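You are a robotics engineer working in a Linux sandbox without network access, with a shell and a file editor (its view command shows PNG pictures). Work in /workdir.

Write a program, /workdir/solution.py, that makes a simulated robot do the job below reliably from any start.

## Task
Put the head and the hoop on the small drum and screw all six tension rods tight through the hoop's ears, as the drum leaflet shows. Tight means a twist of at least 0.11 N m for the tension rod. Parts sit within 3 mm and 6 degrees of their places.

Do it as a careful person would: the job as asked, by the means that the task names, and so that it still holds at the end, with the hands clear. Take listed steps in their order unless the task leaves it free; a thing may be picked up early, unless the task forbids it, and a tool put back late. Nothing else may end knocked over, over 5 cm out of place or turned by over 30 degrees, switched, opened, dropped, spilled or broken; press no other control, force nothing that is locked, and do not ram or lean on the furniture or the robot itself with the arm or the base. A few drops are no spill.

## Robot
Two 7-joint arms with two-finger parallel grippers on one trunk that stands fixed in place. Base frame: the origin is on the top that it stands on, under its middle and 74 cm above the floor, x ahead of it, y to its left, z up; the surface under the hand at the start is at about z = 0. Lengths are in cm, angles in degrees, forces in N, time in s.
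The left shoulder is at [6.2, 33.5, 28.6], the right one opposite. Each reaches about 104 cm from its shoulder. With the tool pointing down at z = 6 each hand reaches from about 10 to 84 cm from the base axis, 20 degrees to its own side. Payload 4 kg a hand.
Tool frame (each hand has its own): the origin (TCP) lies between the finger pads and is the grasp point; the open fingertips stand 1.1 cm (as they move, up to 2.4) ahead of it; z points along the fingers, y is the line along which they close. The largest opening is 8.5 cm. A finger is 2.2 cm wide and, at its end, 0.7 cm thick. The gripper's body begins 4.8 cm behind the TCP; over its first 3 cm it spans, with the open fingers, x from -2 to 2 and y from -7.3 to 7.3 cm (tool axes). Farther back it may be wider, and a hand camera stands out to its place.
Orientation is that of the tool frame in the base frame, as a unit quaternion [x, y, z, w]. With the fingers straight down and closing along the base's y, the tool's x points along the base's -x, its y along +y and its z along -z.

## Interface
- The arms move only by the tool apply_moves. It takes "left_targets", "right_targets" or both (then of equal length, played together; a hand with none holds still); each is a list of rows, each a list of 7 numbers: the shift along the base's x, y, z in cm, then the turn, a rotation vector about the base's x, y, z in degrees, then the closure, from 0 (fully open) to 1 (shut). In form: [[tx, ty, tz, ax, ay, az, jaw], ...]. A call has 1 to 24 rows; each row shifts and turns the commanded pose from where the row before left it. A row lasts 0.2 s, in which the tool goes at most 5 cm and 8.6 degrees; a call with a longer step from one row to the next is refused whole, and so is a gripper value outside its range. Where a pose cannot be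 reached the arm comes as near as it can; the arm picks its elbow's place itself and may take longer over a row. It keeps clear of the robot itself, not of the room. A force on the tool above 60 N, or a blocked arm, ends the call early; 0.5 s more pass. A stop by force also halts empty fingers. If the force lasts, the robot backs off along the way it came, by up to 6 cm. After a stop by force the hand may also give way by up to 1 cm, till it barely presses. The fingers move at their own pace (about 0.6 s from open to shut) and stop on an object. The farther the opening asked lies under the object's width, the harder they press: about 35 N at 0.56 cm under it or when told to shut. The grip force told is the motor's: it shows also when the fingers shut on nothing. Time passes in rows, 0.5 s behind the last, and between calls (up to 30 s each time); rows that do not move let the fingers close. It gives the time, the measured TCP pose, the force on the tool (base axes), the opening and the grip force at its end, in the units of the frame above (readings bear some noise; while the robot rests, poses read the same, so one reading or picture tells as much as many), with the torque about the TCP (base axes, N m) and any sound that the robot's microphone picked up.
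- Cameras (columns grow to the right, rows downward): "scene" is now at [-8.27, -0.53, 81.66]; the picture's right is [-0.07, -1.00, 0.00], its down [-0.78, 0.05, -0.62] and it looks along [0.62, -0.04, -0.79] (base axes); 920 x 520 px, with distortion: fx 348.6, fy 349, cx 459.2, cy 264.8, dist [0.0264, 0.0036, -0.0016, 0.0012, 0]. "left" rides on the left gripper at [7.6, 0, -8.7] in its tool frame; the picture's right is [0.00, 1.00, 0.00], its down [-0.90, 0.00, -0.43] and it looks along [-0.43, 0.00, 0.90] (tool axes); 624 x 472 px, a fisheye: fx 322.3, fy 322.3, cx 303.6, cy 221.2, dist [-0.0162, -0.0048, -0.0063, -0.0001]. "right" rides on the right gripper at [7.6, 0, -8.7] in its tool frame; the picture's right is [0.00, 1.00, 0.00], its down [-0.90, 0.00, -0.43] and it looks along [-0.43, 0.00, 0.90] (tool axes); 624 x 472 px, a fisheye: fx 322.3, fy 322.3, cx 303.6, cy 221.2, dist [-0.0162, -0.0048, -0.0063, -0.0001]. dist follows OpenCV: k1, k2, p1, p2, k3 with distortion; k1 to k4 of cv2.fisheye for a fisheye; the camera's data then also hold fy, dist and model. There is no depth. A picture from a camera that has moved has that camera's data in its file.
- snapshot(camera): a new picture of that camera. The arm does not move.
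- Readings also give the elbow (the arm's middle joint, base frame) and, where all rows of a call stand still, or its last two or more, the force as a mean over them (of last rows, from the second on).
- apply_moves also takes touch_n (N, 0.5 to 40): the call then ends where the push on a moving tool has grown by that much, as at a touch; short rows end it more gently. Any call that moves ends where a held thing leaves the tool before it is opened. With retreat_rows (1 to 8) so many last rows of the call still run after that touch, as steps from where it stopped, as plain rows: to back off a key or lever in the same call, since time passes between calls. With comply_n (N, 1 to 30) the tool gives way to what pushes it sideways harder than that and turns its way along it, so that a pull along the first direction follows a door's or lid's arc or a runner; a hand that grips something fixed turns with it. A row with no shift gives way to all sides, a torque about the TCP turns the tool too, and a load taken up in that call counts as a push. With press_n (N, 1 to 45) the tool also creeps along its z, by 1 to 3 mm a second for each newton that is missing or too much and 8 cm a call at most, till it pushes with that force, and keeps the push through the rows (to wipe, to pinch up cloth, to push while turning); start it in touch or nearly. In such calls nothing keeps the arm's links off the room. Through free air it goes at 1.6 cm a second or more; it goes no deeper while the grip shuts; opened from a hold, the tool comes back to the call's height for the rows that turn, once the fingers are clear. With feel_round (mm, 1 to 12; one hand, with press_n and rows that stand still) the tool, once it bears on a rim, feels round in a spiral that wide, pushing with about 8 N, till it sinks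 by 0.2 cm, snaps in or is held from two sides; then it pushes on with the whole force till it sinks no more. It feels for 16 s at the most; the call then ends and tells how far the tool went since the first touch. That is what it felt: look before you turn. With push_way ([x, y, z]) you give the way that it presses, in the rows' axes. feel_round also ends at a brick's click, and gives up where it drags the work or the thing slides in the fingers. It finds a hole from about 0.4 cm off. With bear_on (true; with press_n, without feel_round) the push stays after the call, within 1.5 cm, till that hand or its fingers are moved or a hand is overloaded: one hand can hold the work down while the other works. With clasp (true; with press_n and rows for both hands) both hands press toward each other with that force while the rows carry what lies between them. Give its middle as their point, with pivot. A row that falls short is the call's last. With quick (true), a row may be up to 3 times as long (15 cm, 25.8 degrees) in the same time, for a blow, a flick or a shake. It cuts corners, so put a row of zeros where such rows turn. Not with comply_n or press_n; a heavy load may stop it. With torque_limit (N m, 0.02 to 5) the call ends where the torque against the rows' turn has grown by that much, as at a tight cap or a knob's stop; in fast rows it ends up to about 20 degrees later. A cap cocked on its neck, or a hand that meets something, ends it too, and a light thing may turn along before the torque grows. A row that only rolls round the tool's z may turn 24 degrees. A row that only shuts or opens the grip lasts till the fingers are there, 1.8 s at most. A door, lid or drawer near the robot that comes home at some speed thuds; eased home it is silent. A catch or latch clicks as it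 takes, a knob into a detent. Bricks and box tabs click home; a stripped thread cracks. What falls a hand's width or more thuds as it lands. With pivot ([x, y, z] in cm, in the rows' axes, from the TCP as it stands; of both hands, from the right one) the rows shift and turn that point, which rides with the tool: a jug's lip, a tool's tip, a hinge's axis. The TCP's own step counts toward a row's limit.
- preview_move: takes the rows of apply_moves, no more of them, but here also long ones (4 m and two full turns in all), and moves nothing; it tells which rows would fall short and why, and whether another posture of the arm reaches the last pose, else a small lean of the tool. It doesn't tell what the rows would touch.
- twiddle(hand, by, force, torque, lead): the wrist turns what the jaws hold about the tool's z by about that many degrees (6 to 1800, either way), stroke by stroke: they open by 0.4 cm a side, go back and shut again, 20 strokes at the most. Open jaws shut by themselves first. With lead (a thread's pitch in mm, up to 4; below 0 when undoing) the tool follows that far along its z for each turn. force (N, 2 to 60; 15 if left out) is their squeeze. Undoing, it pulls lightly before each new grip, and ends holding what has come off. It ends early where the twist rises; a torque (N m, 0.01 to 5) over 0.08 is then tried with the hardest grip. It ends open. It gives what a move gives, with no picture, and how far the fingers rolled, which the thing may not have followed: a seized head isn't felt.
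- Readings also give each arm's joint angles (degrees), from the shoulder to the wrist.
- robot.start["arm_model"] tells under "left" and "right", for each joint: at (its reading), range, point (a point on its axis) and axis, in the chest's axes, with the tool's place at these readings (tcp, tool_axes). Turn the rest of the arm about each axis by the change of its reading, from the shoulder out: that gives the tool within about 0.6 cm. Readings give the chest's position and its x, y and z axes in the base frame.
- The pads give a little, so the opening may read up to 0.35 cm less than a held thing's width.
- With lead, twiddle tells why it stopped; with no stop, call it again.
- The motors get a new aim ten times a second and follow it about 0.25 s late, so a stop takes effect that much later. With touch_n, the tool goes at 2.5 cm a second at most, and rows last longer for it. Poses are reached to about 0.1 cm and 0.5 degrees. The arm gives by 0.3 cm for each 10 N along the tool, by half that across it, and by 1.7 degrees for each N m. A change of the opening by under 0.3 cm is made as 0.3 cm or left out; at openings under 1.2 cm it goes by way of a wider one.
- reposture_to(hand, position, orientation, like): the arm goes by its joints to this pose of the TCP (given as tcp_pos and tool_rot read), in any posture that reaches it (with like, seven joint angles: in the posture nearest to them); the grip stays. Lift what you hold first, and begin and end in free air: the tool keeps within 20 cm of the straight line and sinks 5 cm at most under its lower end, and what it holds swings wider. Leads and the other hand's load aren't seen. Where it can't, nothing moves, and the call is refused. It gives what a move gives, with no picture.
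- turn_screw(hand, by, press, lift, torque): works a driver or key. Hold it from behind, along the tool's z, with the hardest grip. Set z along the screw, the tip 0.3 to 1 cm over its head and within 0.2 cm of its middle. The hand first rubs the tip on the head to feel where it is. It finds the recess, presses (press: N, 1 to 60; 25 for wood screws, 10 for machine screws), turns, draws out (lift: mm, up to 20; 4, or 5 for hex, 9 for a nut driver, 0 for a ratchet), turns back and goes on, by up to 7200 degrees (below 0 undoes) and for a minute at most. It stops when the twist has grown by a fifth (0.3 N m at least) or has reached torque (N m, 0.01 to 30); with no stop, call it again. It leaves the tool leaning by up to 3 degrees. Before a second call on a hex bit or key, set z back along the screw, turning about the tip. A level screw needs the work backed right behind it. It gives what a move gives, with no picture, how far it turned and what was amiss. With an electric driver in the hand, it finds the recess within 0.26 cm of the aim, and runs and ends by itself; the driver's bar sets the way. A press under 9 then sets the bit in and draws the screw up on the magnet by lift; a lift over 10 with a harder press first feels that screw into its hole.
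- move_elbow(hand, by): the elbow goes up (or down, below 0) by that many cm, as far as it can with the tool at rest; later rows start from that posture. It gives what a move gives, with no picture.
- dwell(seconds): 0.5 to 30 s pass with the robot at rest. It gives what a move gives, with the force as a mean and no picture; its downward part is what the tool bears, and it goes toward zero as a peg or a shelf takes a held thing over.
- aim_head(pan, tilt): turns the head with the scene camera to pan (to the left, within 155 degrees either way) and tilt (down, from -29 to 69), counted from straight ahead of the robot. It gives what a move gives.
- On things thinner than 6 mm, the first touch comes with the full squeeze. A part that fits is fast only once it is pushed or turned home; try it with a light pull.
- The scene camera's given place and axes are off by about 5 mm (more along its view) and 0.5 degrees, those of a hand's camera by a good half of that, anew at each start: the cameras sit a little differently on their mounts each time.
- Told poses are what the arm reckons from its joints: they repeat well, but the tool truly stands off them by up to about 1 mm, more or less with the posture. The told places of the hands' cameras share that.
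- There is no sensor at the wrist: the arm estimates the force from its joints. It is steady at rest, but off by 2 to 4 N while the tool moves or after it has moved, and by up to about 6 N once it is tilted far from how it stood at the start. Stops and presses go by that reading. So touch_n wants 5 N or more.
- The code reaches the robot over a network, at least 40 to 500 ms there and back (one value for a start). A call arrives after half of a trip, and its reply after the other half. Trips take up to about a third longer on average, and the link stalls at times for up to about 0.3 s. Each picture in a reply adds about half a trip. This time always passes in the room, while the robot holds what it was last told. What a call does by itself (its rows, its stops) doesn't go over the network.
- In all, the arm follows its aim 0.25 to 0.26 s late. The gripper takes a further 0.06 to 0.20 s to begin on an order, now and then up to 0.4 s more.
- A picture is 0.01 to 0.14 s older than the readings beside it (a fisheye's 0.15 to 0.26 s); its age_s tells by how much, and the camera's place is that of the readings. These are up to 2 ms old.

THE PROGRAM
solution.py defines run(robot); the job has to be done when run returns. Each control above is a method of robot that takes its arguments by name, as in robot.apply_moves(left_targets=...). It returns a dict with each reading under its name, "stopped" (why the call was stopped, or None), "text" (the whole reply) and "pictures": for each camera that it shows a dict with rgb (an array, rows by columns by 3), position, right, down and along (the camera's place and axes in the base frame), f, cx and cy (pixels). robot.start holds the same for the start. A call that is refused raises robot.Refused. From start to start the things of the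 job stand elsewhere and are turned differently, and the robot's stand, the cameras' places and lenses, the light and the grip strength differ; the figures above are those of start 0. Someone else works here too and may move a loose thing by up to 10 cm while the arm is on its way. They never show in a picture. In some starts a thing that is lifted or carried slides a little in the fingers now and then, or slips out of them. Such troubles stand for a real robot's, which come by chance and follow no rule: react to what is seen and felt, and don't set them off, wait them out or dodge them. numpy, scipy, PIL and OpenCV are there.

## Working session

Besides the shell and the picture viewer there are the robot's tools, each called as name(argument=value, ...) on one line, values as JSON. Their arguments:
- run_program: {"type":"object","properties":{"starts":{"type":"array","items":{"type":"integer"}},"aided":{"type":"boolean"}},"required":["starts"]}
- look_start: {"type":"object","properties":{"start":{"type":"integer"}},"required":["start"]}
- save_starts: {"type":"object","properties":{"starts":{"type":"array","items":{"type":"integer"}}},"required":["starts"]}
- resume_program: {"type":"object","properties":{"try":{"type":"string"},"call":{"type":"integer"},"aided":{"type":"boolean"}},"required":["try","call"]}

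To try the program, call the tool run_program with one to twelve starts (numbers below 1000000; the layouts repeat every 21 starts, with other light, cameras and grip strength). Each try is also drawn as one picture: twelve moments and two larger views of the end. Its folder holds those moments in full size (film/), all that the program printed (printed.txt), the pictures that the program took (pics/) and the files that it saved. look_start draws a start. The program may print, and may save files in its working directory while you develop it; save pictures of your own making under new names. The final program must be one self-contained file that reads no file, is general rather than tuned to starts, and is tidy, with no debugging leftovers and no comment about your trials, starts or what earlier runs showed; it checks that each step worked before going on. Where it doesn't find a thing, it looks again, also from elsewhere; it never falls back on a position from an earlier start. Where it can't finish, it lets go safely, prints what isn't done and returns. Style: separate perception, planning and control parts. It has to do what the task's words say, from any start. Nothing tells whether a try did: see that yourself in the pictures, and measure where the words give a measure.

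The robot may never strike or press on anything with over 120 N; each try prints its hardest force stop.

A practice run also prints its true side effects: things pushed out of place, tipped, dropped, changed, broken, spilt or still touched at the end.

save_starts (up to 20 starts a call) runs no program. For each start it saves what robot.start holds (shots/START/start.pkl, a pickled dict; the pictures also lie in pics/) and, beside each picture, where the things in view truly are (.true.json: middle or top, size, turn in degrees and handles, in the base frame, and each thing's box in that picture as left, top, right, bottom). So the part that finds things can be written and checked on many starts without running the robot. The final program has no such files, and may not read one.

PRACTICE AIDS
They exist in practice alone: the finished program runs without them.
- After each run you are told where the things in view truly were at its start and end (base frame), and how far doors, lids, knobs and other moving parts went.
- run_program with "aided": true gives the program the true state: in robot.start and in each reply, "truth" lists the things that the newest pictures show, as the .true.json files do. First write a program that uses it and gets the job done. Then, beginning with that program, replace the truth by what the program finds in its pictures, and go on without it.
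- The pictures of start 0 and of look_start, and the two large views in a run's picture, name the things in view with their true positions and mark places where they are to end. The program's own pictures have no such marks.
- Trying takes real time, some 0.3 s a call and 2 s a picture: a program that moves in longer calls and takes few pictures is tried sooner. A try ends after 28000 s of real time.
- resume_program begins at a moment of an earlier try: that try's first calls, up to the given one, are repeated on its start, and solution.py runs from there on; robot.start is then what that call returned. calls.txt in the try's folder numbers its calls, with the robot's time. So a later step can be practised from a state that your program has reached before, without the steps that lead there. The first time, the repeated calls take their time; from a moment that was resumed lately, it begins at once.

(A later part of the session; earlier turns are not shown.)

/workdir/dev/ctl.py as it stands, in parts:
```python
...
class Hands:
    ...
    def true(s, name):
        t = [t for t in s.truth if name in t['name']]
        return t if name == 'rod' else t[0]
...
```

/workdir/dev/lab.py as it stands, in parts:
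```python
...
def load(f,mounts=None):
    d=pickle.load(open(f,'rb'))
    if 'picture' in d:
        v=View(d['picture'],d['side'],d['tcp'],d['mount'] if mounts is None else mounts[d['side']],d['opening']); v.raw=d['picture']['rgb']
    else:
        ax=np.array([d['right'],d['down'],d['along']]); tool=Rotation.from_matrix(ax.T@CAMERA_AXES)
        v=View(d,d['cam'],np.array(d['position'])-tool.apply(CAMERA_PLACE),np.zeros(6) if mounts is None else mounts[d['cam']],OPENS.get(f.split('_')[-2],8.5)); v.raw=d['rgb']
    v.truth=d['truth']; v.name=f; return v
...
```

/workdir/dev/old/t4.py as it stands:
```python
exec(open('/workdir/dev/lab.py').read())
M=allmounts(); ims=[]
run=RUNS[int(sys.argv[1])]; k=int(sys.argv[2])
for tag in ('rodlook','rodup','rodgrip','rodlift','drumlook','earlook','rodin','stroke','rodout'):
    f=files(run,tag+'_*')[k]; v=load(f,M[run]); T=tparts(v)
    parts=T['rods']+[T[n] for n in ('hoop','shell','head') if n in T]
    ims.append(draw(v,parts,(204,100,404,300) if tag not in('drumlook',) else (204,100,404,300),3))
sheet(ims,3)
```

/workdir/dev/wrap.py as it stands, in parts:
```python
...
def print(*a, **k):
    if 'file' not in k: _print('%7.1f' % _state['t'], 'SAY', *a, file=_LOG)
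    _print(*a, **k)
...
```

```bash
cd /workdir; cat dev/s4.py; cat dev/pairs.py; cat dev/wrap.py; cat dev/x_key.py; cat dev/x_2.py
```

```text
exec(open("/workdir/dev/pairs.py").read().rsplit("if __name__",1)[0])
def brassiness(view):
    red, green, blue = view.rgb.transpose(2, 0, 1)
    brass = np.clip((green - blue) / (red + 30), 0, None)
    return cv2.morphologyEx(brass, cv2.MORPH_TOPHAT, np.ones((25, 25))) * view.clear
ROD.points,ROD.tangents,ROD.tags=ROD.points[:0],ROD.tangents[:0],ROD.tags[:0]
def rod_attitudes():
    rests = [(0, 360, range(0, 180, 15)), (18, 60, range(0, 180, 20)), (36, 24, range(0, 180, 30)), (56, 15, (0, 90)),
             (77, 8, (90,)), (94, 8, (0,)), (114, 10, (0, 90))]
    return Rotation.from_euler("ZXZ", [(heading, tilt, spin) for tilt, step, spins in rests
                                       for heading in range(0, 360, step) for spin in spins], degrees=True)
REACH=62
def stray_guesses(views, target, count=16):
    wings = target + grid([4.5, 4.5, 2.8], [0.12, 0.12, 0.25])
    patches, places = [], []
    for view in views:
        middle = view.project(target)
        gate = cv2.GaussianBlur(cv2.dilate(np.clip(brassiness(view) / 0.17, 0, 1), np.ones((7, 7))), (0, 0), 1.5)
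        grain = cv2.GaussianBlur(view.grain, (0, 0), SIG)
        window = np.dstack(np.meshgrid(*[np.arange(-150, 151)] * 2)) + middle
        patches.append(sample(np.dstack([grain * (0.3+0.7*gate[..., None]), grain*SH]), window))
        places.append((view.project(wings) - middle + 150 - REACH).astype(np.float32).reshape(77, -1, 2))
    guesses = []
    for attitude in rod_attitudes():
        rod, votes = Part(ROD, target - attitude.apply(4.0 * UP), rest=attitude.as_matrix()), 0
        for view, patch, place in zip(views, patches, places):
            points, tangents, tags = rod.edges(view)
            pixels, normals = view.trace(rod.to_base(points), tangents @ rod.axes().T)
            stamp = np.zeros((2 * REACH + 1, 2 * REACH + 1, 4), np.float32)
            column, row = np.clip(np.round(pixels - view.project(target) + REACH), 0, 2 * REACH).astype(int).T
            layer = 2 * (tags == 'shank')
            stamp[row, column, layer], stamp[row, column, layer + 1] = normals[:, 0] ** 2 - normals[:, 1] ** 2, 2 * normals[:, 0] * normals[:, 1]
            votes = votes + sample(cv2.matchTemplate(patch, stamp, cv2.TM_CCORR), place).ravel() - BASE*len(points)
        rod.pose[:3] += wings[votes.argmax()] - target
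        guesses.append((votes.max(), rod))
    return sorted(guesses, key=lambda g: -g[0])[:count]
SIG=1.0; BASE=0.1; SH=0.7
def polish(views, rod):
    v = rod.axes() @ (4.0*UP)
    for half, step in (([0,0,0,6,6,6],[1,1,1,3,3,3]), ([.2,.2,.4,0,0,0],[.1,.1,.2,1,1,1])):
        changes = grid(half, step).astype(float)
        if half[3]: changes[:, :3] += v - Rotation.from_euler("zxy", changes[:, 3:], degrees=True).apply(v)
        search(views, rod, changes, ())
    refine(views, rod, rod.pose.copy(), np.array([1,1,1,4,4,4.]), ())
    return search(views, rod, np.zeros((1,6)), ())
if __name__=='__main__':
    import random; random.seed(1); ims=[]; res=[]
    P=pairs(); 
    for k,(vs,c,t,h) in enumerate(P):
        if k%2!=int(sys.argv[1]): continue
        target=at_height(c+random.uniform(0,2.5)*unit(random.uniform(0,360)),2.5 if c[2]<7 else 12.0)
        t0=time.time(); G=stray_guesses(vs,target); t1=time.time()
        R=[(polish(vs,r),r,g,i) for i,(g,r) in enumerate(G)]
        res.append((k,[(s,g,r.pose,r.rest,r.match) for s,r,g,i in R]))
        o=''
        for s,r,g,i in (R[0],max(R,key=lambda x:x[0]-0.2*x[1].in_view())):
            o+=' | %.0f %s r%d v%.0f s%.0f f%.2f n%d'%(r.lean,(r.to_base(3.25*UP)-c).round(1),i,g,s,r.found(),r.in_view())
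        print(k,t['tilt'],o,'%.0fs'%(time.time()-t0),flush=True)
    pickle.dump(res,open('/tmp/res%s.pkl'%sys.argv[1],'wb'))
exec(open('/workdir/dev/lab.py').read())
def pairs(pat='022'):
    out=[]
    for run in sorted(glob.glob('/workdir/runs/%s_*'%pat)):
        for l in open(run+'/log.txt'):
            m=re.match(r'SAY PAIR (\d+) \[(.*?)\] (\S+) hoop \[(.*)\]',l)
            if m:
                n=int(m[1])
                try: vs=[load(num(run,n+k)) for k in (0,1)]
                except IndexError: continue
                if vs[0].side!=vs[1].side or abs(gap(vs[0].place,vs[1].place)-11)>1: continue
                c=np.array(m[2].split(),float); t=min((t for t in vs[0].truth+vs[1].truth if 'rod' in t['name']),key=lambda t:np.linalg.norm(c-t['centre']))
                hp=np.array(m[4].split(),float); out.append((vs,np.array(t['centre'],float),t,Part(HOOP,hp[:3],hp[3])))
    return out
def crop(v,c,parts=(),h=55,sc=1.4):
    u=v.project(c); x=int(np.clip(u[0]-h,0,624-2*h)); y=int(np.clip(u[1]-h,0,472-2*h))
    v.name=v.name.split('start')[-1][:5]+'.pkl'; return draw(v,parts,(x,y,x+2*h,y+2*h),sc)
if __name__=='__main__':
    P=pairs(); print(len(P)); sheet([crop(v,c) for vs,c,t,h in P for v in vs],10)
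    print([(k,t['tilt']) for k,(vs,c,t,h) in enumerate(P)])


# ================================================================ development only
import pickle as _pk, sys as _sys, time as _time, json as _json
_LOG = open('log.txt', 'a', buffering=1)
np.set_printoptions(precision=2, suppress=True, linewidth=250)
def log(*a): print(*a, file=_LOG)
_state = dict(n=0, truth=[], t=0)
def _where():
    f, names = _sys._getframe(2), []
    while f:
        n = f.f_code.co_name
        if 'self' in f.f_locals and isinstance(f.f_locals['self'], (Step, Bench)): names.append(n if n != 'run' else type(f.f_locals['self']).__name__)
        f = f.f_back
    return '.'.join(names[::-1])
class _Robot:
    def __init__(s, robot): s._r = robot; s.start = robot.start; s.Refused = robot.Refused; s.known = set(robot.start) | {'truth', 'pictures'}
    def __getattr__(s, name):
        def call(**k):
            try: r = getattr(s._r, name)(**k)
            except s.Refused as e: log('REFUSED', name, _where(), e); raise
            if 'time_s' in r: _state['t'] = r['time_s']
            if name == 'snapshot': _state['truth'] = r.get('truth') or []; _state['pic'] = r['pictures'][k['camera']]
            elif name != 'dwell':
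                hs = [h for h in SIDES if h + '_targets' in k or k.get('hand') == h]
                o = {a: b for a, b in k.items() if not a.endswith('_targets') and a not in ('position', 'orientation', 'like', 'hand')}
                for h in hs:
                    y, l, ro = (Rotation.from_quat(r[h + '_tool_rot']) * DOWN.inv()).as_euler('ZYX', degrees=True)
                    log('%7.1f' % r['time_s'], _where(), h, len(k.get(h + '_targets', ())), o or '', 'P', r[h + '_tcp_pos'], 'A %.1f %.1f %.1f' % (y, l, ro), 'F', r[h + '_force'], 'T', r[h + '_ft_torque'], 'w', r[h + '_gripper_width'], 'J7', r[h + '_joint angles'][6], 'E', np.round(r[h + '_elbow']).tolist())
                if r['stopped']: log('    STOP', r['stopped'])
                extra = [l for l in r['text'].split('\n') if l.strip() and l.split(':')[0] not in s.known and 'stopped' not in l and 'allow a turn' not in l and 'mean force' not in l]
                if extra: log('    TEXT', str(extra)[:400])
            return r
        return call
_look = Hands.look
def _look2(self, side, **k):
    v = _look(self, side, **k); _state['n'] += 1; v.truth = _state['truth']; v.number = _state['n']; tag = _where()
    _pk.dump(dict(picture=_state['pic'], side=side, tcp=v.tcp, mount=v.mount.copy(), opening=self.width(side), truth=v.truth, tag=tag), open('%03d_%s_%s.pkl' % (v.number, tag, side), 'wb'))
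    log('%7.1f' % _state['t'], 'LOOK', v.number, tag, side, v.tcp)
    return v
Hands.look = _look2
_NAMES = {id(SHELL): 'shell', id(HEAD): 'head', id(HOOP): 'hoop', id(ROD): 'rod', id(FINGERS): 'fingers'}
def _err(view, p):
    n = _NAMES[id(p.shape)]; ts = [t for t in getattr(view, 'truth', []) if n in t['name']]
    if not ts: return ''
    c = p.to_base(np.array([0, 0, dict(shell=-4.25, head=-0.7, hoop=-1.05, rod=3.25)[n]]))
    t = min(ts, key=lambda t: np.linalg.norm(c - t['centre']))
    return 'ERR %s yaw %.1f tilt %s' % (c - t['centre'], 0 if n == 'head' else wrap(p.yaw - t['yaw'], 180 if n == 'rod' else 60), t.get('tilt'))
def _logfit(view, p, what):
    if p is None: log('    FIT', what, None); return
    log('    FIT', what, getattr(view, 'number', 0), _NAMES[id(p.shape)], p.pose, ' '.join('%s %d/%d' % (k, v[1], v[0]) for k, v in sorted(p.match.items())), _err(view, p))
_depth = [0]
def _spy(name):
    f = globals()[name]
    def g(view, *a, **k):
        _depth[0] += 1; t = _time.process_time()
        try: r = f(view, *a, **k)
        finally: _depth[0] -= 1
        if not _depth[0]:
            for p in (r if isinstance(r, list) else [r]): _logfit(view, p, name + ' %.1fs' % (_time.process_time() - t))
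        return r
    globals()[name] = g
for _n in ('follow', 'find_ring', 'find_drum', 'upright_rod', 'find_racked_rods', 'find_held_rod', 'find_held_hoop', 'find_fingers'): _spy(_n)
_cal = calibrate
def calibrate(s, f):
    r = _cal(s, f); log('    CAL', r[0].pose, 'misfit %.2f' % r[1], len(f), {v.side: v.mount for v, _ in s}, _err(s[0][0], r[0])); return r
_print = print
def print(*a, **k):
    if 'file' not in k: _print('%7.1f' % _state['t'], 'SAY', *a, file=_LOG)
    _print(*a, **k)
_run = run
def run(robot):
    _run(_Robot(robot))

_move = Hands.move
def _move2(self, *legs, **k):
    r = _move(self, *legs, **k)
    for h in legs[-1]: log('    OFF', h, self.place(h) - self.aim[h].place)
    return r
Hands.move = _move2

_KEYS = {3: [34.96, -13.87, 38.56], 8: [47.02, -27.21, 33.43], 5: [47.66, -26.12, 32.26], 17: [36.27, -28.31, 33.06], 9: [37.26, -26.92, 33.64], 2: [43.64, -14.47, 33.63], 11: [45.18, -30.2, 29.45], 13: [44.91, -30.59, 31.81], 6: [43.82, -49.27, 33.16], 14: [47.61, -43.85, 29.62], 19: [41.46, -19.9, 38.3], 7: [45.44, -44.04, 36.55], 0: [46.29, -28.52, 33.33], 10: [50.04, -45.66, 29.87], 18: [37.82, -26.2, 33.74], 15: [42.35, -34.08, 31.32], 12: [45.32, -30.07, 35.76], 4: [36.59, -27.96, 35.95], 1: [33.17, -31.7, 37.25]}
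_run2 = run
def run(robot):
    n = [k for k, v in _KEYS.items() if np.linalg.norm(np.subtract(v, robot.start['right_tcp_pos'])) < 0.05]
    if n and n[0] in EXPERIMENTS:
        log('EXPERIMENT', n[0], EXPERIMENTS[n[0]].__name__); EXPERIMENTS[n[0]]()
    _run2(robot)
def after(cls, name, action):
    """Calls action(self, count, *args) after each call of the method."""
    f, c = getattr(cls, name), [0]
    def g(self, *a, **k):
        r = f(self, *a, **k); c[0] += 1; action(self, c[0], *a); return r
    setattr(cls, name, g)
def before(cls, name, action):
    f, c = getattr(cls, name), [0]
    def g(self, *a, **k):
        c[0] += 1; action(self, c[0], *a); return f(self, *a, **k)
    setattr(cls, name, g)
def drop(step, what=''):
    log('SAY DROP', what, step.hands.place(step.side)); step.hands.set_opening(step.side, 2.0); step.hands.set_opening(step.side, 0.0)


import random
def collect():
    def run(self):
        hands, bench = self.hands, self.bench
        rng = random.Random(int(abs(hands.robot.start['right_tcp_pos'][0] * 1000)) + self.number)
        self.pick_up(); side = self.side
        kind = rng.choice(['path', 'path', 'path', 'look', 'ear', 'askew', 'askew', 'rack', 'head'])
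        look = lug_look_pose(side, bench.shell, self.angle)
        if kind in ('path', 'look'):
            bench.approach(side, hands.aim[side].at(CLEAR_Z).toward(look, rng.random() if kind == 'path' else 1))
        elif kind == 'rack':
            hands.go({side: hands.aim[side].shifted(np.array([rng.uniform(-.4, .4), rng.uniform(-.4, .4), rng.uniform(2, 9)]))})
        elif kind == 'head':
            bench.approach(side, replace(look, place=at_height(bench.shell.place + rng.uniform(3, 9) * unit(bench.shell.yaw + self.angle + rng.uniform(-20, 20)), CLEAR_Z)))
        elif kind == 'ear':
            bench.approach(side, look); hands.go(self.tip_at(self.ear() + rng.uniform(1, 3) * UP + rng.uniform(0, .5) * unit(rng.uniform(0, 360))))
        else:
            f = FitRod.into_lug; FitRod.into_lug = lambda s: None
            try: self.set_in()
            finally: FitRod.into_lug = f
            d = unit(bench.shell.yaw + self.angle + rng.choice([90, -90, 130, -130, 60, -60]))
            aim = hands.aim[side]; turn = Rotation.from_rotvec(20 * np.cross(UP, d), degrees=True); p = self.ear() - 0.15 * UP
            hands.go({side: aim.moved_to(p + turn.apply(aim.place - p), turn * aim.attitude)}, step=0.5, turn=3.0)
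        log('SAY DROP', kind, hands.place(side))
        hands.set_opening(side, 3.0); self.grip = None; self.rise()
        if kind == 'askew': bench.approach(side, park_pose(side, bench.shell))
        if self.number in (3, 6):
            seen = {}
            for k, view in zip(range(4), bench.overviews(side)):
                for t in view.truth:
                    if 'rod' in t['name'] and (t['tilt'] > 2 or abs(t['centre'][2] - 4.7) > .2): seen[tuple(np.round(t['centre']))] = t
            done = []
            for t in seen.values():
                c = np.array(t['centre'], float)
                if any(gap(c, d) < 1.5 for d in done) or c[2] < -2 or c[0] > 72 or c[0] < bench.shell.place[0] - 17: continue
                done.append(c); s = 'left' if c[1] > bench.shell.place[1] else 'right'
                target = at_height(c + rng.uniform(0, 2.5) * unit(rng.uniform(0, 360)), 2.0 if c[2] < 7 else 11.5)
                log('SAY PAIR', _state['n'] + 1, c, t['tilt'], 'hoop', bench.hoop.pose)
                for pose in stereo_poses(s, target, bench.shell):
                    bench.approach(s, pose); hands.look(s)
    FitRod.run = run; Inspect.run = lambda s: None
    global attempt
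    a = attempt; attempt = lambda step: a(step, 1 if isinstance(step, FitRod) else 4)
collect()
```

```bash
cd /workdir; cat dev/slides.py; python3 dev/slides.py 2>&1 | tail -40; ls runs | sed 's/_.*//' | sort | uniq -c | tr '\n' ' '; cat dev/lab.py; cat dev/ed.py
```

```text
import re,sys,glob
import numpy as np
for run in sys.argv[1:]:
    try: L=open(run+'/log.txt').read().split('\n')
    except Exception: continue
    out=[];tcp=None
    for l in L:
        m=re.search(r'LOOK \d+ (\S+) \w+ \[(.*)\]',l)
        if m: tcp=np.array(m[2].split(),float); tag=m[1]
        m=re.search(r'FIT find_held_rod \S+ \d+ rod \[([^\]]*)\]',l)
        if m:
            p=np.array(m[1].split(),float); out.append('%.1f'%(tcp[2]-p[2]-7.1)+('*' if np.hypot(*(tcp-p[:3])[:2])>.15 else ''))
        m=re.search(r'FIT find_held_hoop \S+ \d+ hoop \[([^\]]*)\]',l)
        if m:
            p=np.array(m[1].split(),float); out.append('h%.1f/%d'%(tcp[2]-p[2]-0.75,np.hypot(p[4],p[5])))
    print(run[5:],' '.join(out))
      1 002       1 003       1 004       1 005       1 006       1 007       1 008       1 009       1 010       6 011       4 012       1 013      12 014       4 015       4 016       8 017       1 018      10 019       6 020      12 021       6 022 import pickle,glob,os,sys,json,time,re
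for _f in ('p0_head','p1_see','p2_find','p3_plan'): exec(open('/workdir/src/%s.py'%_f).read())
np.set_printoptions(precision=2,suppress=True,linewidth=200)
OPENS=dict(headup=5,headat=5,headlift=5,headover=5,headon=5,headoff=5,hoopup=3,rodlook=3,rodup=3,hooplift=.36,hoopover=.36,hoopnear=.36,hoopon=.36,rodgrip=.8,rodlift=.8,drumlook=.8,earlook=.8,rodin=.8,stroke=3.8,rodout=3.8)
def load(f,mounts=None):
    d=pickle.load(open(f,'rb'))
    if 'picture' in d:
        v=View(d['picture'],d['side'],d['tcp'],d['mount'] if mounts is None else mounts[d['side']],d['opening']); v.raw=d['picture']['rgb']
    else:
        ax=np.array([d['right'],d['down'],d['along']]); tool=Rotation.from_matrix(ax.T@CAMERA_AXES)
        v=View(d,d['cam'],np.array(d['position'])-tool.apply(CAMERA_PLACE),np.zeros(6) if mounts is None else mounts[d['cam']],OPENS.get(f.split('_')[-2],8.5)); v.raw=d['rgb']
    v.truth=d['truth']; v.name=f; return v
def files(run,pat): return sorted(glob.glob(f'{run}/*_{pat}.pkl'))
def num(run,n): return glob.glob('%s/%03d_*.pkl'%(run,n))[0]
def tparts(v):
    out={'rods':[]}
    for t in v.truth:
        c=np.array(t['centre'],float); n=t['name']
        if 'shell' in n: out['shell']=Part(SHELL,[c[0],c[1],9.5],wrap(t['yaw'],60))
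        elif 'head' in n: out['head']=Part(HEAD,c+[0,0,0.7])
        elif 'hoop' in n: out['hoop']=Part(HOOP,c+[0,0,1.0],wrap(t['yaw'],60))
        elif 'rod' in n: out['rods'].append(Part(ROD,c-[0,0,3.3],t['yaw']))
    return out
def draw(v,parts=(),box=None,sc=2):
    x0,y0,x1,y1=box or (0,0,624,472)
    im=cv2.resize(np.ascontiguousarray(v.raw[y0:y1,x0:x1,::-1]),None,fx=sc,fy=sc,interpolation=cv2.INTER_CUBIC)
    for p in parts:
        P,T,tags=p.edges(v,[q for q in parts if q is not p])
        if not len(P): continue
        px,n=v.trace(p.to_base(P),T@p.axes().T); off,c=v.edge_offsets(px,n,1.0)
        for u,o,k in zip(px,off,c):
            q=((u-[x0,y0]+0.5)*sc-0.5); cv2.circle(im,(int(round(q[0]*4)),int(round(q[1]*4))),4,(0,200,0) if abs(o)<0.9 and k>8 else (0,0,255),-1,cv2.LINE_AA,2)
    cv2.putText(im,v.name.split('start')[-1][:-4],(3,12),0,0.45,(0,255,255),1)
    return im
def sheet(ims,cols,f='/workdir/dev/v.png'):
    ims=list(ims)
    while len(ims)%cols: ims.append(np.zeros_like(ims[0]))
    cv2.imwrite(f,np.vstack([np.hstack(ims[i:i+cols]) for i in range(0,len(ims),cols)]))
RUNS=sorted(glob.glob('/workdir/runs/014_*'))
def allmounts(): return pickle.load(open('/workdir/dev/mounts.pkl','rb'))
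def ms(p): return ' '.join('%s %d/%d'%(k,v[1],v[0]) for k,v in sorted(p.match.items()))
def sub(p, pairs):
    s=open(p).read()
    for a,b in pairs:
        assert s.count(a)==1,(s.count(a),a)
        s=s.replace(a,b)
    open(p,'w').write(s)
def between(p,a,b):
    s=open(p).read(); i=s.index(a); return s[i:s.index(b,i)]
P0,P1,P2,P3,P4=['/workdir/src/%s.py'%f for f in ('p0_head','p1_see','p2_find','p3_plan','p4_control')]
```

```bash
cd /workdir; cat dev/mock.py; cat dev/t4.py | head -60; cat dev/x_1.py
```

```text
"""Exercises the control flow with a kinematic robot and stubbed perception; injects random troubles."""
import sys,os,pickle,random,glob,io,contextlib,traceback
os.chdir('/tmp'); src=''.join(open('/workdir/src/%s.py'%f).read() for f in ('p0_head','p1_see','p2_find','p3_plan','p4_control'))
open('/tmp/mock_src.py','w').write(src); exec(compile(src,'/tmp/mock_src.py','exec'))
START=pickle.load(open('/workdir/shots/0/start.pkl','rb')); P=0
def bad(k=1): return random.random()<P*k
def good(p):
    p=copy.copy(p); ok=not bad(); p.match={t:(40,40 if ok else 0) for g in p.shape.proof for t in g}; return p
def follow(view,guess,*a,**k):
    p=good(guess)
    if bad(): p.pose=p.pose+np.random.normal(0,1,6)*[.3,.3,.3,1,2,2]
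    return p
def find_ring(view,shape,heights): return None if bad(5) else good(Part(shape,{id(SHELL):(50,-1.5,9.5),id(HEAD):(47,-27,5.2),id(HOOP):(47,random.choice([24,18]),3.1) if len(heights)>1 else (50,-1.5,11.1)}[id(shape)],30))
def find_drum(view): return find_ring(view,HOOP,[1])
def find_held_hoop(view,g): return follow(view,g)
def brass_spots(view): return [view.project(np.array([50,-1.5,12.2])+9.3*unit(a)) for a in range(30,390,60)] if not bad(10) else []
def find_racked_rods(view,drum): return [] if bad(5) else [good(Part(ROD,(63.8,SIGN[view.side]*20,1.4)))]
def find_lying_rods(view,*a): return [] if bad(5) else [good(lying_rod(np.array([58,SIGN[view.side]*14,1.5]),random.uniform(0,360)))]
def calibrate(s,f): return s[0][1],1.0
def grain_of(rgb,clear): return None
class Mock:
    class Refused(Exception): pass
    def __init__(s):
        s.start=START; s.pos={h:np.array(START[h+'_tcp_pos'],float) for h in SIDES}; s.rot={h:Rotation.from_quat(START[h+'_tool_rot']) for h in SIDES}; s.w={h:8.5 for h in SIDES}; s.swing=False; s.turned=0; s.calls=0; s.yaw={h:0 for h in SIDES}
    def read(s,stopped=None):
        s.calls+=1; r=dict(stopped=stopped,text='',time_s=0)
        for h in SIDES: r.update({h+'_tcp_pos':s.pos[h].round(2).tolist(),h+'_tool_rot':s.rot[h].as_quat().tolist(),h+'_gripper_width':s.w[h],h+'_force':[0,0,0],h+'_ft_torque':[0,0,min(.7,max(0,s.turned-2160)*.3)*(s.w[h]<2)]})
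        return r
    def move_elbow(s,hand,by): return s.read()
    def dwell(s,seconds): return s.read()
    def snapshot(s,camera):
        ax=CAMERA_AXES@s.rot[camera].as_matrix().T; d=dict(START['pictures'][camera]); d.update(right=ax[0],down=ax[1],along=ax[2],rgb=d['rgb'][:40,:40]); return dict(pictures={camera:d})
    def reposture_to(s,hand,position,orientation,like):
        if bad(3): raise s.Refused('no')
        s.pos[hand]=np.array(position); s.rot[hand]=Rotation.from_quat(orientation); s.yaw[hand]=SIGN[hand]*180+wrap((s.rot[hand]*DOWN.inv()).as_euler('ZYX',degrees=True)[0]-180); return s.read()
    def apply_moves(s,**k):
        hs=[h for h in SIDES if h+'_targets' in k]; n=len(k[hs[0]+'_targets']); assert 1<=n<=24 and all(len(k[h+'_targets'])==n for h in hs)
        import json; json.dumps(k)
        for i in range(n):
            for h in hs:
                r=np.array(k[h+'_targets'][i]); assert np.linalg.norm(r[:3])<=5 and 0<=r[6]<=1,r
                a=np.linalg.norm(r[3:6]); assert a<=8.6 or (a<=24 and not r[:5].any()),r
                s.pos[h]=s.pos[h]+r[:3]; s.rot[h]=Rotation.from_rotvec(r[3:6],degrees=True)*s.rot[h]; s.yaw[h]+=r[5]
                assert -25<SIGN[h]*s.yaw[h]<310,(h,s.yaw[h]); assert s.pos[h][2]>1.5,s.pos[h]
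                w=8.5*(1-r[6]); neardrum=gap(s.pos[h],(50,-1.5))<12
                if w<0.1 and s.w[h]>1: s.w[h]=0 if bad() else 0.35 if s.pos[h][2]<5 or 11.5<s.pos[h][2]<13 else 0.8
                elif w>0.1: s.w[h]=w
                if not neardrum: s.turned=0
                elif s.w[h]==0.8 and s.pos[h][2]<15.5:
                    s.turned-=r[5]; s.swing=s.turned>2162
                    if 'torque_limit' in k and s.turned>2161: return s.read('the torque grew by the amount asked')
                if 'touch_n' in k and s.w[h]==0.8 and neardrum and s.pos[h][2]<14.0: s.pos[h][2]=14; return s.read("the force on the tool changed by as much as was asked; on the row's line")
            if bad(0.01): return s.read('blocked')
            if 'touch_n' in k and bad(0.1): return s.read('the force on the tool changed by as much as was asked')
            if 'torque_limit' in k and bad(0.1): return s.read('the torque grew by the amount asked')
        return s.read()
from collections import Counter
C=Counter()
for seed in range(int(sys.argv[1])):
    random.seed(seed); np.random.seed(seed); P=0 if seed==0 else random.choice([.01,.03,.1]); m=Mock(); out=io.StringIO()
    try:
        with contextlib.redirect_stdout(out): run(m)
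    except Exception: print(seed,out.getvalue()); traceback.print_exc(); break
    if seed==0: print('calls',m.calls,out.getvalue())
    C.update(l[:110] for l in out.getvalue().split('\n') if l)
    if any(w<1 for w in m.w.values()): C['ENDED SHUT']+=1
for k,v in C.most_common(int(sys.argv[2]) if len(sys.argv)>2 else 12): print(v,k)
exec(open('/workdir/dev/lab.py').read())
S=pickle.load(open('shots/0/start.pkl','rb'))
def fk(side,q):
    M=S['arm_model'][side]; R=Rotation.identity(); t=np.zeros(3); pts=[]
    for a,p,ax,qq in zip(M['at'],M['point'],M['axis'],q):
        pts.append(R.apply(p)+t); r=Rotation.from_rotvec(np.array(ax)*(qq-a),degrees=True)
        t=t+R.apply(p-r.apply(p)); R=R*r
    c=np.array(S['chest position']); return R.apply(M['tcp'])+t+c, R*Rotation.from_matrix(np.array(M['tool_axes']).T), np.array(pts)+c
def ik(side,pose,like):
    def f(q):
        p,R,_=fk(side,q); return np.r_[(p-pose.place)*100,(R*pose.attitude.inv()).as_rotvec(degrees=True)*100,q-like]
    q=least_squares(f,like).x; return q,fk(side,q)[2][3]
if __name__=='__main__':
  for top in ((47,-17,22.6),(47,-17,5.2),(42,-32,5.2),(47,-37,5.2)):
    for side in SIDES:
      pose=cradle(np.array(top,float),90,1.5)[side]
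      for j5 in (0,-20,20):
        like=np.array(posture_for(side,pose)); like[4]=j5
        q,e=ik(side,pose,like); print(top,side,j5,q.round(),e.round())
def cross_side():
    global rod_order
    f = rod_order
    rod_order = lambda shell: [(OTHER[s], a) for s, a in f(shell)]
def lug_miss():
    def off(self, n):
        if n == 1:
            self.bench.shell = self.bench.shell.carried(np.zeros(3), Rotation.identity(), np.array([0.45, 0, 0]))
    before(FitRod, 'into_lug', off)
    def off2(self, n):
        if n == 3: self.grip = self.grip + [0.35, 0, 0]
    before(FitRod, 'through_ear', off2)
def drop_rods():
    after(FitRod, 'pick_up', lambda s, n: n in (1, 2) and drop(s, 'over rack'))
    def mid(s, n):
        if n in (3, 4): s.bench.approach(s.side, lug_look_pose(s.side, s.bench.shell, s.angle)); drop(s, 'at lug look')
    before(FitRod, 'set_in', mid)
    before(FitRod, 'through_ear', lambda s, n: drop(s, 'over ear'))
def drop_hoop():
    after(PutHoopOn, 'pick_up', lambda s, n: n == 1 and drop(s, 'hoop lifted'))
    def second(s, n):
        if n == 3: drop(s, 'hoop over drum')
    before(PutHoopOn, 'measure', second)
    FitRod.run = lambda s: None
def drop_head():
    def let(s, n):
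        if n == 1:
            log('SAY DROP head'); s.hands.go(s.cradle_at(s.top, 0.6), step=1.0); s.hands.go(s.cradle_at(s.top, s.FIRM), step=1.0)
    after(PutHeadOn, 'pick_up', let)
    FitRod.run = lambda s: None
EXPERIMENTS = {2: cross_side, 7: lug_miss, 0: drop_rods, 1: drop_rods, 3: drop_hoop, 5: drop_head}
```

```bash
cd /workdir; python3 dev/slides.py runs/017_* runs/019_* runs/020_* runs/016_* runs/015_*; grep -h Trouble runs/021_*/printed.txt; ls runs | tail -22
```

```text
017_start11 h0.0/0 h0.1/0 h0.2/0 0.3 0.3 -0.1 -0.1 0.2* 0.1* 0.0 0.0 0.2 0.3 0.1 0.3
017_start22 h0.1/1 h-0.2/1 h0.1/1 -0.0 0.0 -0.0 -0.0 -0.0 -0.0 0.0 0.0 -0.1 -0.1 -0.1 -0.1
017_start23 
017_start24 h0.2/0 h0.1/0 h0.1/0 0.1 0.1 -0.0 -0.0 -0.0 -0.0 0.1 0.1 0.0 0.0 0.1 0.1
017_start26 h0.1/0 h0.4/0 h0.3/0 0.0 0.0 -0.1 -0.1 -0.0 -0.0 1.4* 1.5* 1.4 1.5 -0.1 -0.1
017_start28 h-0.1/0 h-0.2/0 h-0.3/1 0.1 0.4 0.2 0.2 0.1 0.0 -0.2 -0.2 -0.1 -0.0 -0.1 -0.1
017_start4 h0.1/0 h-0.0/0 h0.0/0 -0.1 0.2 -0.1 -0.1 0.1 0.1 0.2 0.2 -0.0 0.0 -0.1 -0.0
017_start9 h-0.1/1 h-0.2/1 h0.1/1 0.0 0.0 -0.1 -0.1 -0.0 -0.0 -0.0 -0.1 -0.0 -0.0 -0.0 0.0
019_start23 h-0.0/0 h-0.1/0 h-0.2/0 -0.1 -0.1 0.4 0.4 -0.1 -0.1 0.1 0.1 0.0 0.0 0.1 0.2
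019_start26 h0.1/0 h-0.0/0 h0.2/0 0.2 0.3 0.1 0.1 0.3 0.4 -0.0 -0.0 -0.0 -0.0 -0.1 -0.1
019_start29 h0.1/0 h0.0/0 h0.1/0 -0.0 0.1 -0.0 -0.0 0.2* 0.2* -0.0 -0.0 -0.0 -0.0 0.0 0.0
019_start31 h0.1/0 h-0.0/0 h0.3/1 -0.1 -0.1 0.0 0.0 -0.1 -0.1 0.0 0.0 -0.1 -0.1 -0.1 -0.1
019_start33 h0.2/0 h0.1/0 h0.1/0 0.0 0.0 0.1 0.1 0.1 0.0 0.0 -0.0 0.1 0.1 0.0 0.0
019_start34 h-0.0/0 h0.1/1 h0.1/0 -0.1 -0.1 0.3* 0.3* -0.1 -0.2 0.1* 0.1* -0.1 -0.1 0.1 0.2
019_start35 h-0.0/0 h0.0/0 h0.0/0 -0.1 -0.1 0.1* 0.5* -0.0 -0.1 0.4 0.4 0.8 0.9 0.4 0.4
019_start36 h0.0/0 h0.0/0 h0.1/0 -0.0 -0.0 -0.0 -0.0 -0.1 -0.1 -0.0 -0.0 -0.1 -0.1 0.0 0.0
019_start38 h0.0/0 h-0.0/0 h-0.0/0 0.1 0.2 -0.0 0.1 0.0* 0.1* -0.1 -0.4* 0.0 0.3 -0.1 -0.1 -0.0 -0.0
019_start4 h0.1/0 h0.0/0 h0.1/0 0.4 0.5 0.5 0.5 -0.1 -0.2 -0.0 -0.0 -0.2 -0.2 -0.1 -0.1
020_start0 h0.0/0 h-0.2/0 h-0.1/0 -0.8 1.1* -0.8 -0.6 -0.1 0.1* -0.0 -0.0 0.0 0.0 -0.1 -0.1
020_start1 h0.0/0 h-0.1/0 h0.2/1 -0.5 -0.7 -0.3* -0.7 -0.1 -0.0 -0.1 -0.1 -0.1 -0.1 0.7 0.8
020_start2 h0.1/0 h-0.1/0 h-0.1/0 -0.1 -0.1 -0.0 0.0
020_start3 h-0.9/2 h0.0/0 h2.9/12 h0.7/0 h0.6/0 h0.6/0
020_start5 h0.2/0 h0.1/0 h0.1/0
020_start7 h0.0/0 h0.1/0 h0.2/0 -0.1 -0.1 -0.1 -0.1 0.0 0.0 0.0 0.2* -0.0 0.0 0.4* 0.2* -0.1 -0.1 0.1 0.0 0.1* 0.2* -0.0 -0.0 -0.0 -0.0 0.0 0.5* 0.3* 0.4* -0.2 -0.1
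016_start0 -0.1 0.0* -0.1 -0.1
016_start11 0.0 0.0 1.4 1.4
016_start4 -0.1 -0.0 -0.0 0.0 0.1 0.1 0.0* -0.1* -0.1 -0.1 -0.1 -0.1
016_start9 0.1 0.2 -0.2 0.0 0.0 0.0 -0.1 -0.0 0.1 0.1 -0.1 -0.1
015_start0 
015_start11 
015_start4 
015_start9 
Trouble while putting the hoop on: the hoop is not where it was seen
Trouble while putting the hoop on: the hoop is not where it was seen
Trouble while putting the hoop on: the hoop is not where it was seen
Trouble while putting the hoop on: stopped in row 6 (left hand): the held thing left the tool; the commanded pose is now the measured one
020_start2
020_start3
020_start5
020_start7
021_start18
021_start19
021_start21
021_start25
021_start27
021_start30
021_start32
021_start39
021_start40
021_start43
021_start44
021_start45
022_start0
022_start1
022_start2
022_start4
022_start7
022_start9
```

```bash
cd /workdir; ls shots | tr '\n' ' '; python3 - <<'E'
import json,glob
for s in range(20):
    T={}
    for f in glob.glob('shots/%d/pics/*.true.json'%s):
        d=json.load(open(f)); d=d if isinstance(d,list) else d.get('things',d)
        for t in d: T[t['name']+str([round(x) for x in t.get('centre',t.get('top',[0]))])]=t
    if s==0:
        for k,t in T.items(): print(k,{a:b for a,b in t.items() if a!='box'})
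    print(s,[(k[:6]+k[k.index('['):],t.get('size')) for k,t in T.items() if not any(w in k for w in ('rod','hoop','head'))])
E
```

```text
0 1 10 11 12 13 14 15 17 18 19 2 3 4 5 6 7 8 9 drum head[47, -27, 4] {'name': 'drum head', 'centre': [47.0, -27.0, 4.5], 'size': [16.5, 16.5, 1.4], 'yaw': 90.0, 'tilt': 0, 'foot_top_z': [3.8, 5.2]}
drum hoop[47, 24, 2] {'name': 'drum hoop', 'centre': [47.0, 24.0, 2.1], 'size': [20.4, 17.7, 2.1], 'yaw': 90.0, 'tilt': 0, 'foot_top_z': [1.0, 3.1]}
tension rod[64, -16, 5] {'name': 'tension rod', 'centre': [63.8, -16.5, 4.7], 'size': [2.8, 1.2, 6.5], 'yaw': -180.0, 'tilt': 0, 'foot_top_z': [1.4, 7.9]}
tension rod[64, -23, 5] {'name': 'tension rod', 'centre': [63.8, -23.0, 4.7], 'size': [2.8, 1.2, 6.5], 'yaw': -180.0, 'tilt': 0, 'foot_top_z': [1.4, 7.9]}
tension rod[64, -30, 5] {'name': 'tension rod', 'centre': [63.8, -29.5, 4.7], 'size': [2.8, 1.2, 6.5], 'yaw': -180.0, 'tilt': 0, 'foot_top_z': [1.4, 7.9]}
tension rod[64, 14, 5] {'name': 'tension rod', 'centre': [63.8, 13.5, 4.7], 'size': [2.8, 1.2, 6.5], 'yaw': -180.0, 'tilt': 0, 'foot_top_z': [1.4, 7.9]}
tension rod[64, 20, 5] {'name': 'tension rod', 'centre': [63.8, 20.0, 4.7], 'size': [2.8, 1.2, 6.5], 'yaw': -180.0, 'tilt': 0, 'foot_top_z': [1.4, 7.9]}
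tension rod[64, 26, 5] {'name': 'tension rod', 'centre': [63.8, 26.5, 4.7], 'size': [2.8, 1.2, 6.5], 'yaw': -180.0, 'tilt': 0, 'foot_top_z': [1.4, 7.9]}
drum leaflet[19, -2, 13] {'name': 'drum leaflet', 'centre': [19.0, -2.2, 13.3], 'size': [42.0, 19.3, 26.5], 'yaw': 84.0, 'tilt': 0, 'foot_top_z': [0.0, 26.5]}
small drum shell[50, -2, 5] {'name': 'small drum shell', 'centre': [50.0, -1.5, 5.3], 'size': [20.1, 17.4, 8.5], 'yaw': 90.0, 'tilt': 0, 'foot_top_z': [1.0, 9.5]}
small drum tray[52, -2, 2] {'name': 'small drum tray', 'centre': [52.0, -1.5, 2.5], 'size': [78.0, 33.0, 5.0], 'yaw': 90.0, 'tilt': 0, 'foot_top_z': [0.0, 5.0]}
reel deck zero button[59, -68, 15] {'name': 'reel deck zero button', 'centre': [59.2, -67.5, 15.4], 'handles': [[59.2, -67.5, 15.6]], 'moves': 'slides', 'axis': [0.0, 0.0, -1.0], 'now': -0.0, 'shut_open': [0.0, 0.2]}
0 [('drum l[19, -2, 13]', [42.0, 19.3, 26.5]), ('small [50, -2, 5]', [20.1, 17.4, 8.5]), ('small [52, -2, 2]', [78.0, 33.0, 5.0]), ('reel d[59, -68, 15]', None)]
1 [('small [50, -12, 5]', [20.1, 17.4, 8.5]), ('small [52, -12, 2]', [78.0, 33.0, 5.0]), ('drum l[20, -3, 13]', [42.0, 19.3, 26.5])]
2 [('small [50, 8, 5]', [20.1, 17.4, 8.5]), ('small [52, 8, 2]', [78.0, 33.0, 5.0]), ('drum l[20, 2, 13]', [42.0, 19.3, 26.5])]
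3 [('small [50, 8, 5]', [20.1, 17.4, 8.5]), ('small [52, 8, 2]', [78.0, 33.0, 5.0]), ('drum l[19, 0, 13]', [42.0, 19.3, 26.5])]
4 [('drum l[18, -3, 13]', [42.0, 19.3, 26.5]), ('small [45, -6, 5]', [20.1, 17.4, 8.5]), ('small [47, -6, 2]', [78.0, 33.0, 5.0])]
5 [('drum l[20, 1, 13]', [42.0, 19.3, 26.5]), ('small [50, 8, 5]', [20.1, 17.4, 8.5]), ('reel d[59, -58, 15]', None), ('reel d[63, -58, 15]', None), ('reel d[68, -58, 15]', None), ('small [52, 8, 2]', [78.0, 33.0, 5.0]), ('reel d[72, -58, 15]', None)]
6 [('small [50, -12, 5]', [20.1, 17.4, 8.5]), ('small [52, -12, 2]', [78.0, 33.0, 5.0]), ('reel d[59, -78, 15]', None), ('reel d[63, -78, 15]', None), ('reel d[68, -78, 15]', None), ('drum l[19, -3, 13]', [42.0, 19.3, 26.5])]
7 [('small [45, -6, 5]', [20.1, 17.4, 8.5]), ('small [47, -6, 2]', [78.0, 33.0, 5.0]), ('reel d[54, -72, 15]', None), ('reel d[58, -72, 15]', None), ('reel d[63, -72, 15]', None), ('reel d[67, -72, 15]', None), ('reel d[71, -72, 15]', None), ('drum l[16, -2, 13]', [42.0, 19.3, 26.5])]
8 [('small [50, -2, 5]', [20.1, 17.4, 8.5]), ('small [52, -2, 2]', [78.0, 33.0, 5.0]), ('drum l[21, -7, 13]', [42.0, 19.3, 26.5])]
9 [('small [50, -2, 5]', [20.1, 17.4, 8.5]), ('small [52, -2, 2]', [78.0, 33.0, 5.0]), ('drum l[21, -2, 13]', [42.0, 19.3, 26.5])]
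10 [('reel d[54, -72, 15]', None), ('reel d[58, -72, 15]', None), ('reel d[63, -72, 15]', None), ('small [45, -6, 5]', [20.1, 17.4, 8.5]), ('reel d[67, -72, 15]', None), ('reel d[71, -72, 15]', None), ('small [47, -6, 2]', [78.0, 33.0, 5.0]), ('drum l[17, -1, 13]', [42.0, 19.3, 26.5])]
11 [('small [50, -2, 5]', [20.1, 17.4, 8.5]), ('small [52, -2, 2]', [78.0, 33.0, 5.0]), ('drum l[21, -5, 13]', [42.0, 19.3, 26.5]), ('reel d[59, -68, 15]', None), ('reel d[63, -68, 15]', None)]
12 [('small [50, -2, 5]', [20.1, 17.4, 8.5]), ('small [52, -2, 2]', [78.0, 33.0, 5.0]), ('drum l[24, -9, 13]', [42.0, 19.3, 26.5]), ('reel d[59, -68, 15]', None)]
13 [('small [50, -2, 5]', [20.1, 17.4, 8.5]), ('small [52, -2, 2]', [78.0, 33.0, 5.0]), ('drum l[21, -3, 13]', [42.0, 19.3, 26.5]), ('reel d[59, -68, 15]', None), ('reel d[63, -68, 15]', None)]
14 [('small [50, -12, 5]', [20.1, 17.4, 8.5]), ('small [52, -12, 2]', [78.0, 33.0, 5.0]), ('reel d[59, -78, 15]', None), ('drum l[20, 0, 13]', [42.0, 19.3, 26.5]), ('reel d[63, -78, 15]', None), ('reel d[68, -78, 15]', None), ('reel d[72, -78, 15]', None)]
15 [('drum l[22, 5, 13]', [42.0, 19.3, 26.5]), ('small [50, -2, 5]', [20.1, 17.4, 8.5]), ('reel d[59, -68, 15]', None), ('small [52, -2, 2]', [78.0, 33.0, 5.0]), ('reel d[63, -68, 15]', None), ('reel d[68, -68, 15]', None)]
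16 []
17 [('small [50, -6, 5]', [20.1, 17.4, 8.5]), ('small [52, -6, 2]', [78.0, 33.0, 5.0]), ('drum l[18, -4, 13]', [42.0, 19.3, 26.5])]
18 [('small [50, -2, 5]', [20.1, 17.4, 8.5]), ('drum l[20, 2, 13]', [42.0, 19.3, 26.5]), ('small [52, -2, 2]', [78.0, 33.0, 5.0])]
19 [('drum l[19, 2, 13]', [42.0, 19.3, 26.5]), ('small [50, 8, 5]', [20.1, 17.4, 8.5]), ('small [52, 8, 2]', [78.0, 33.0, 5.0])]
```

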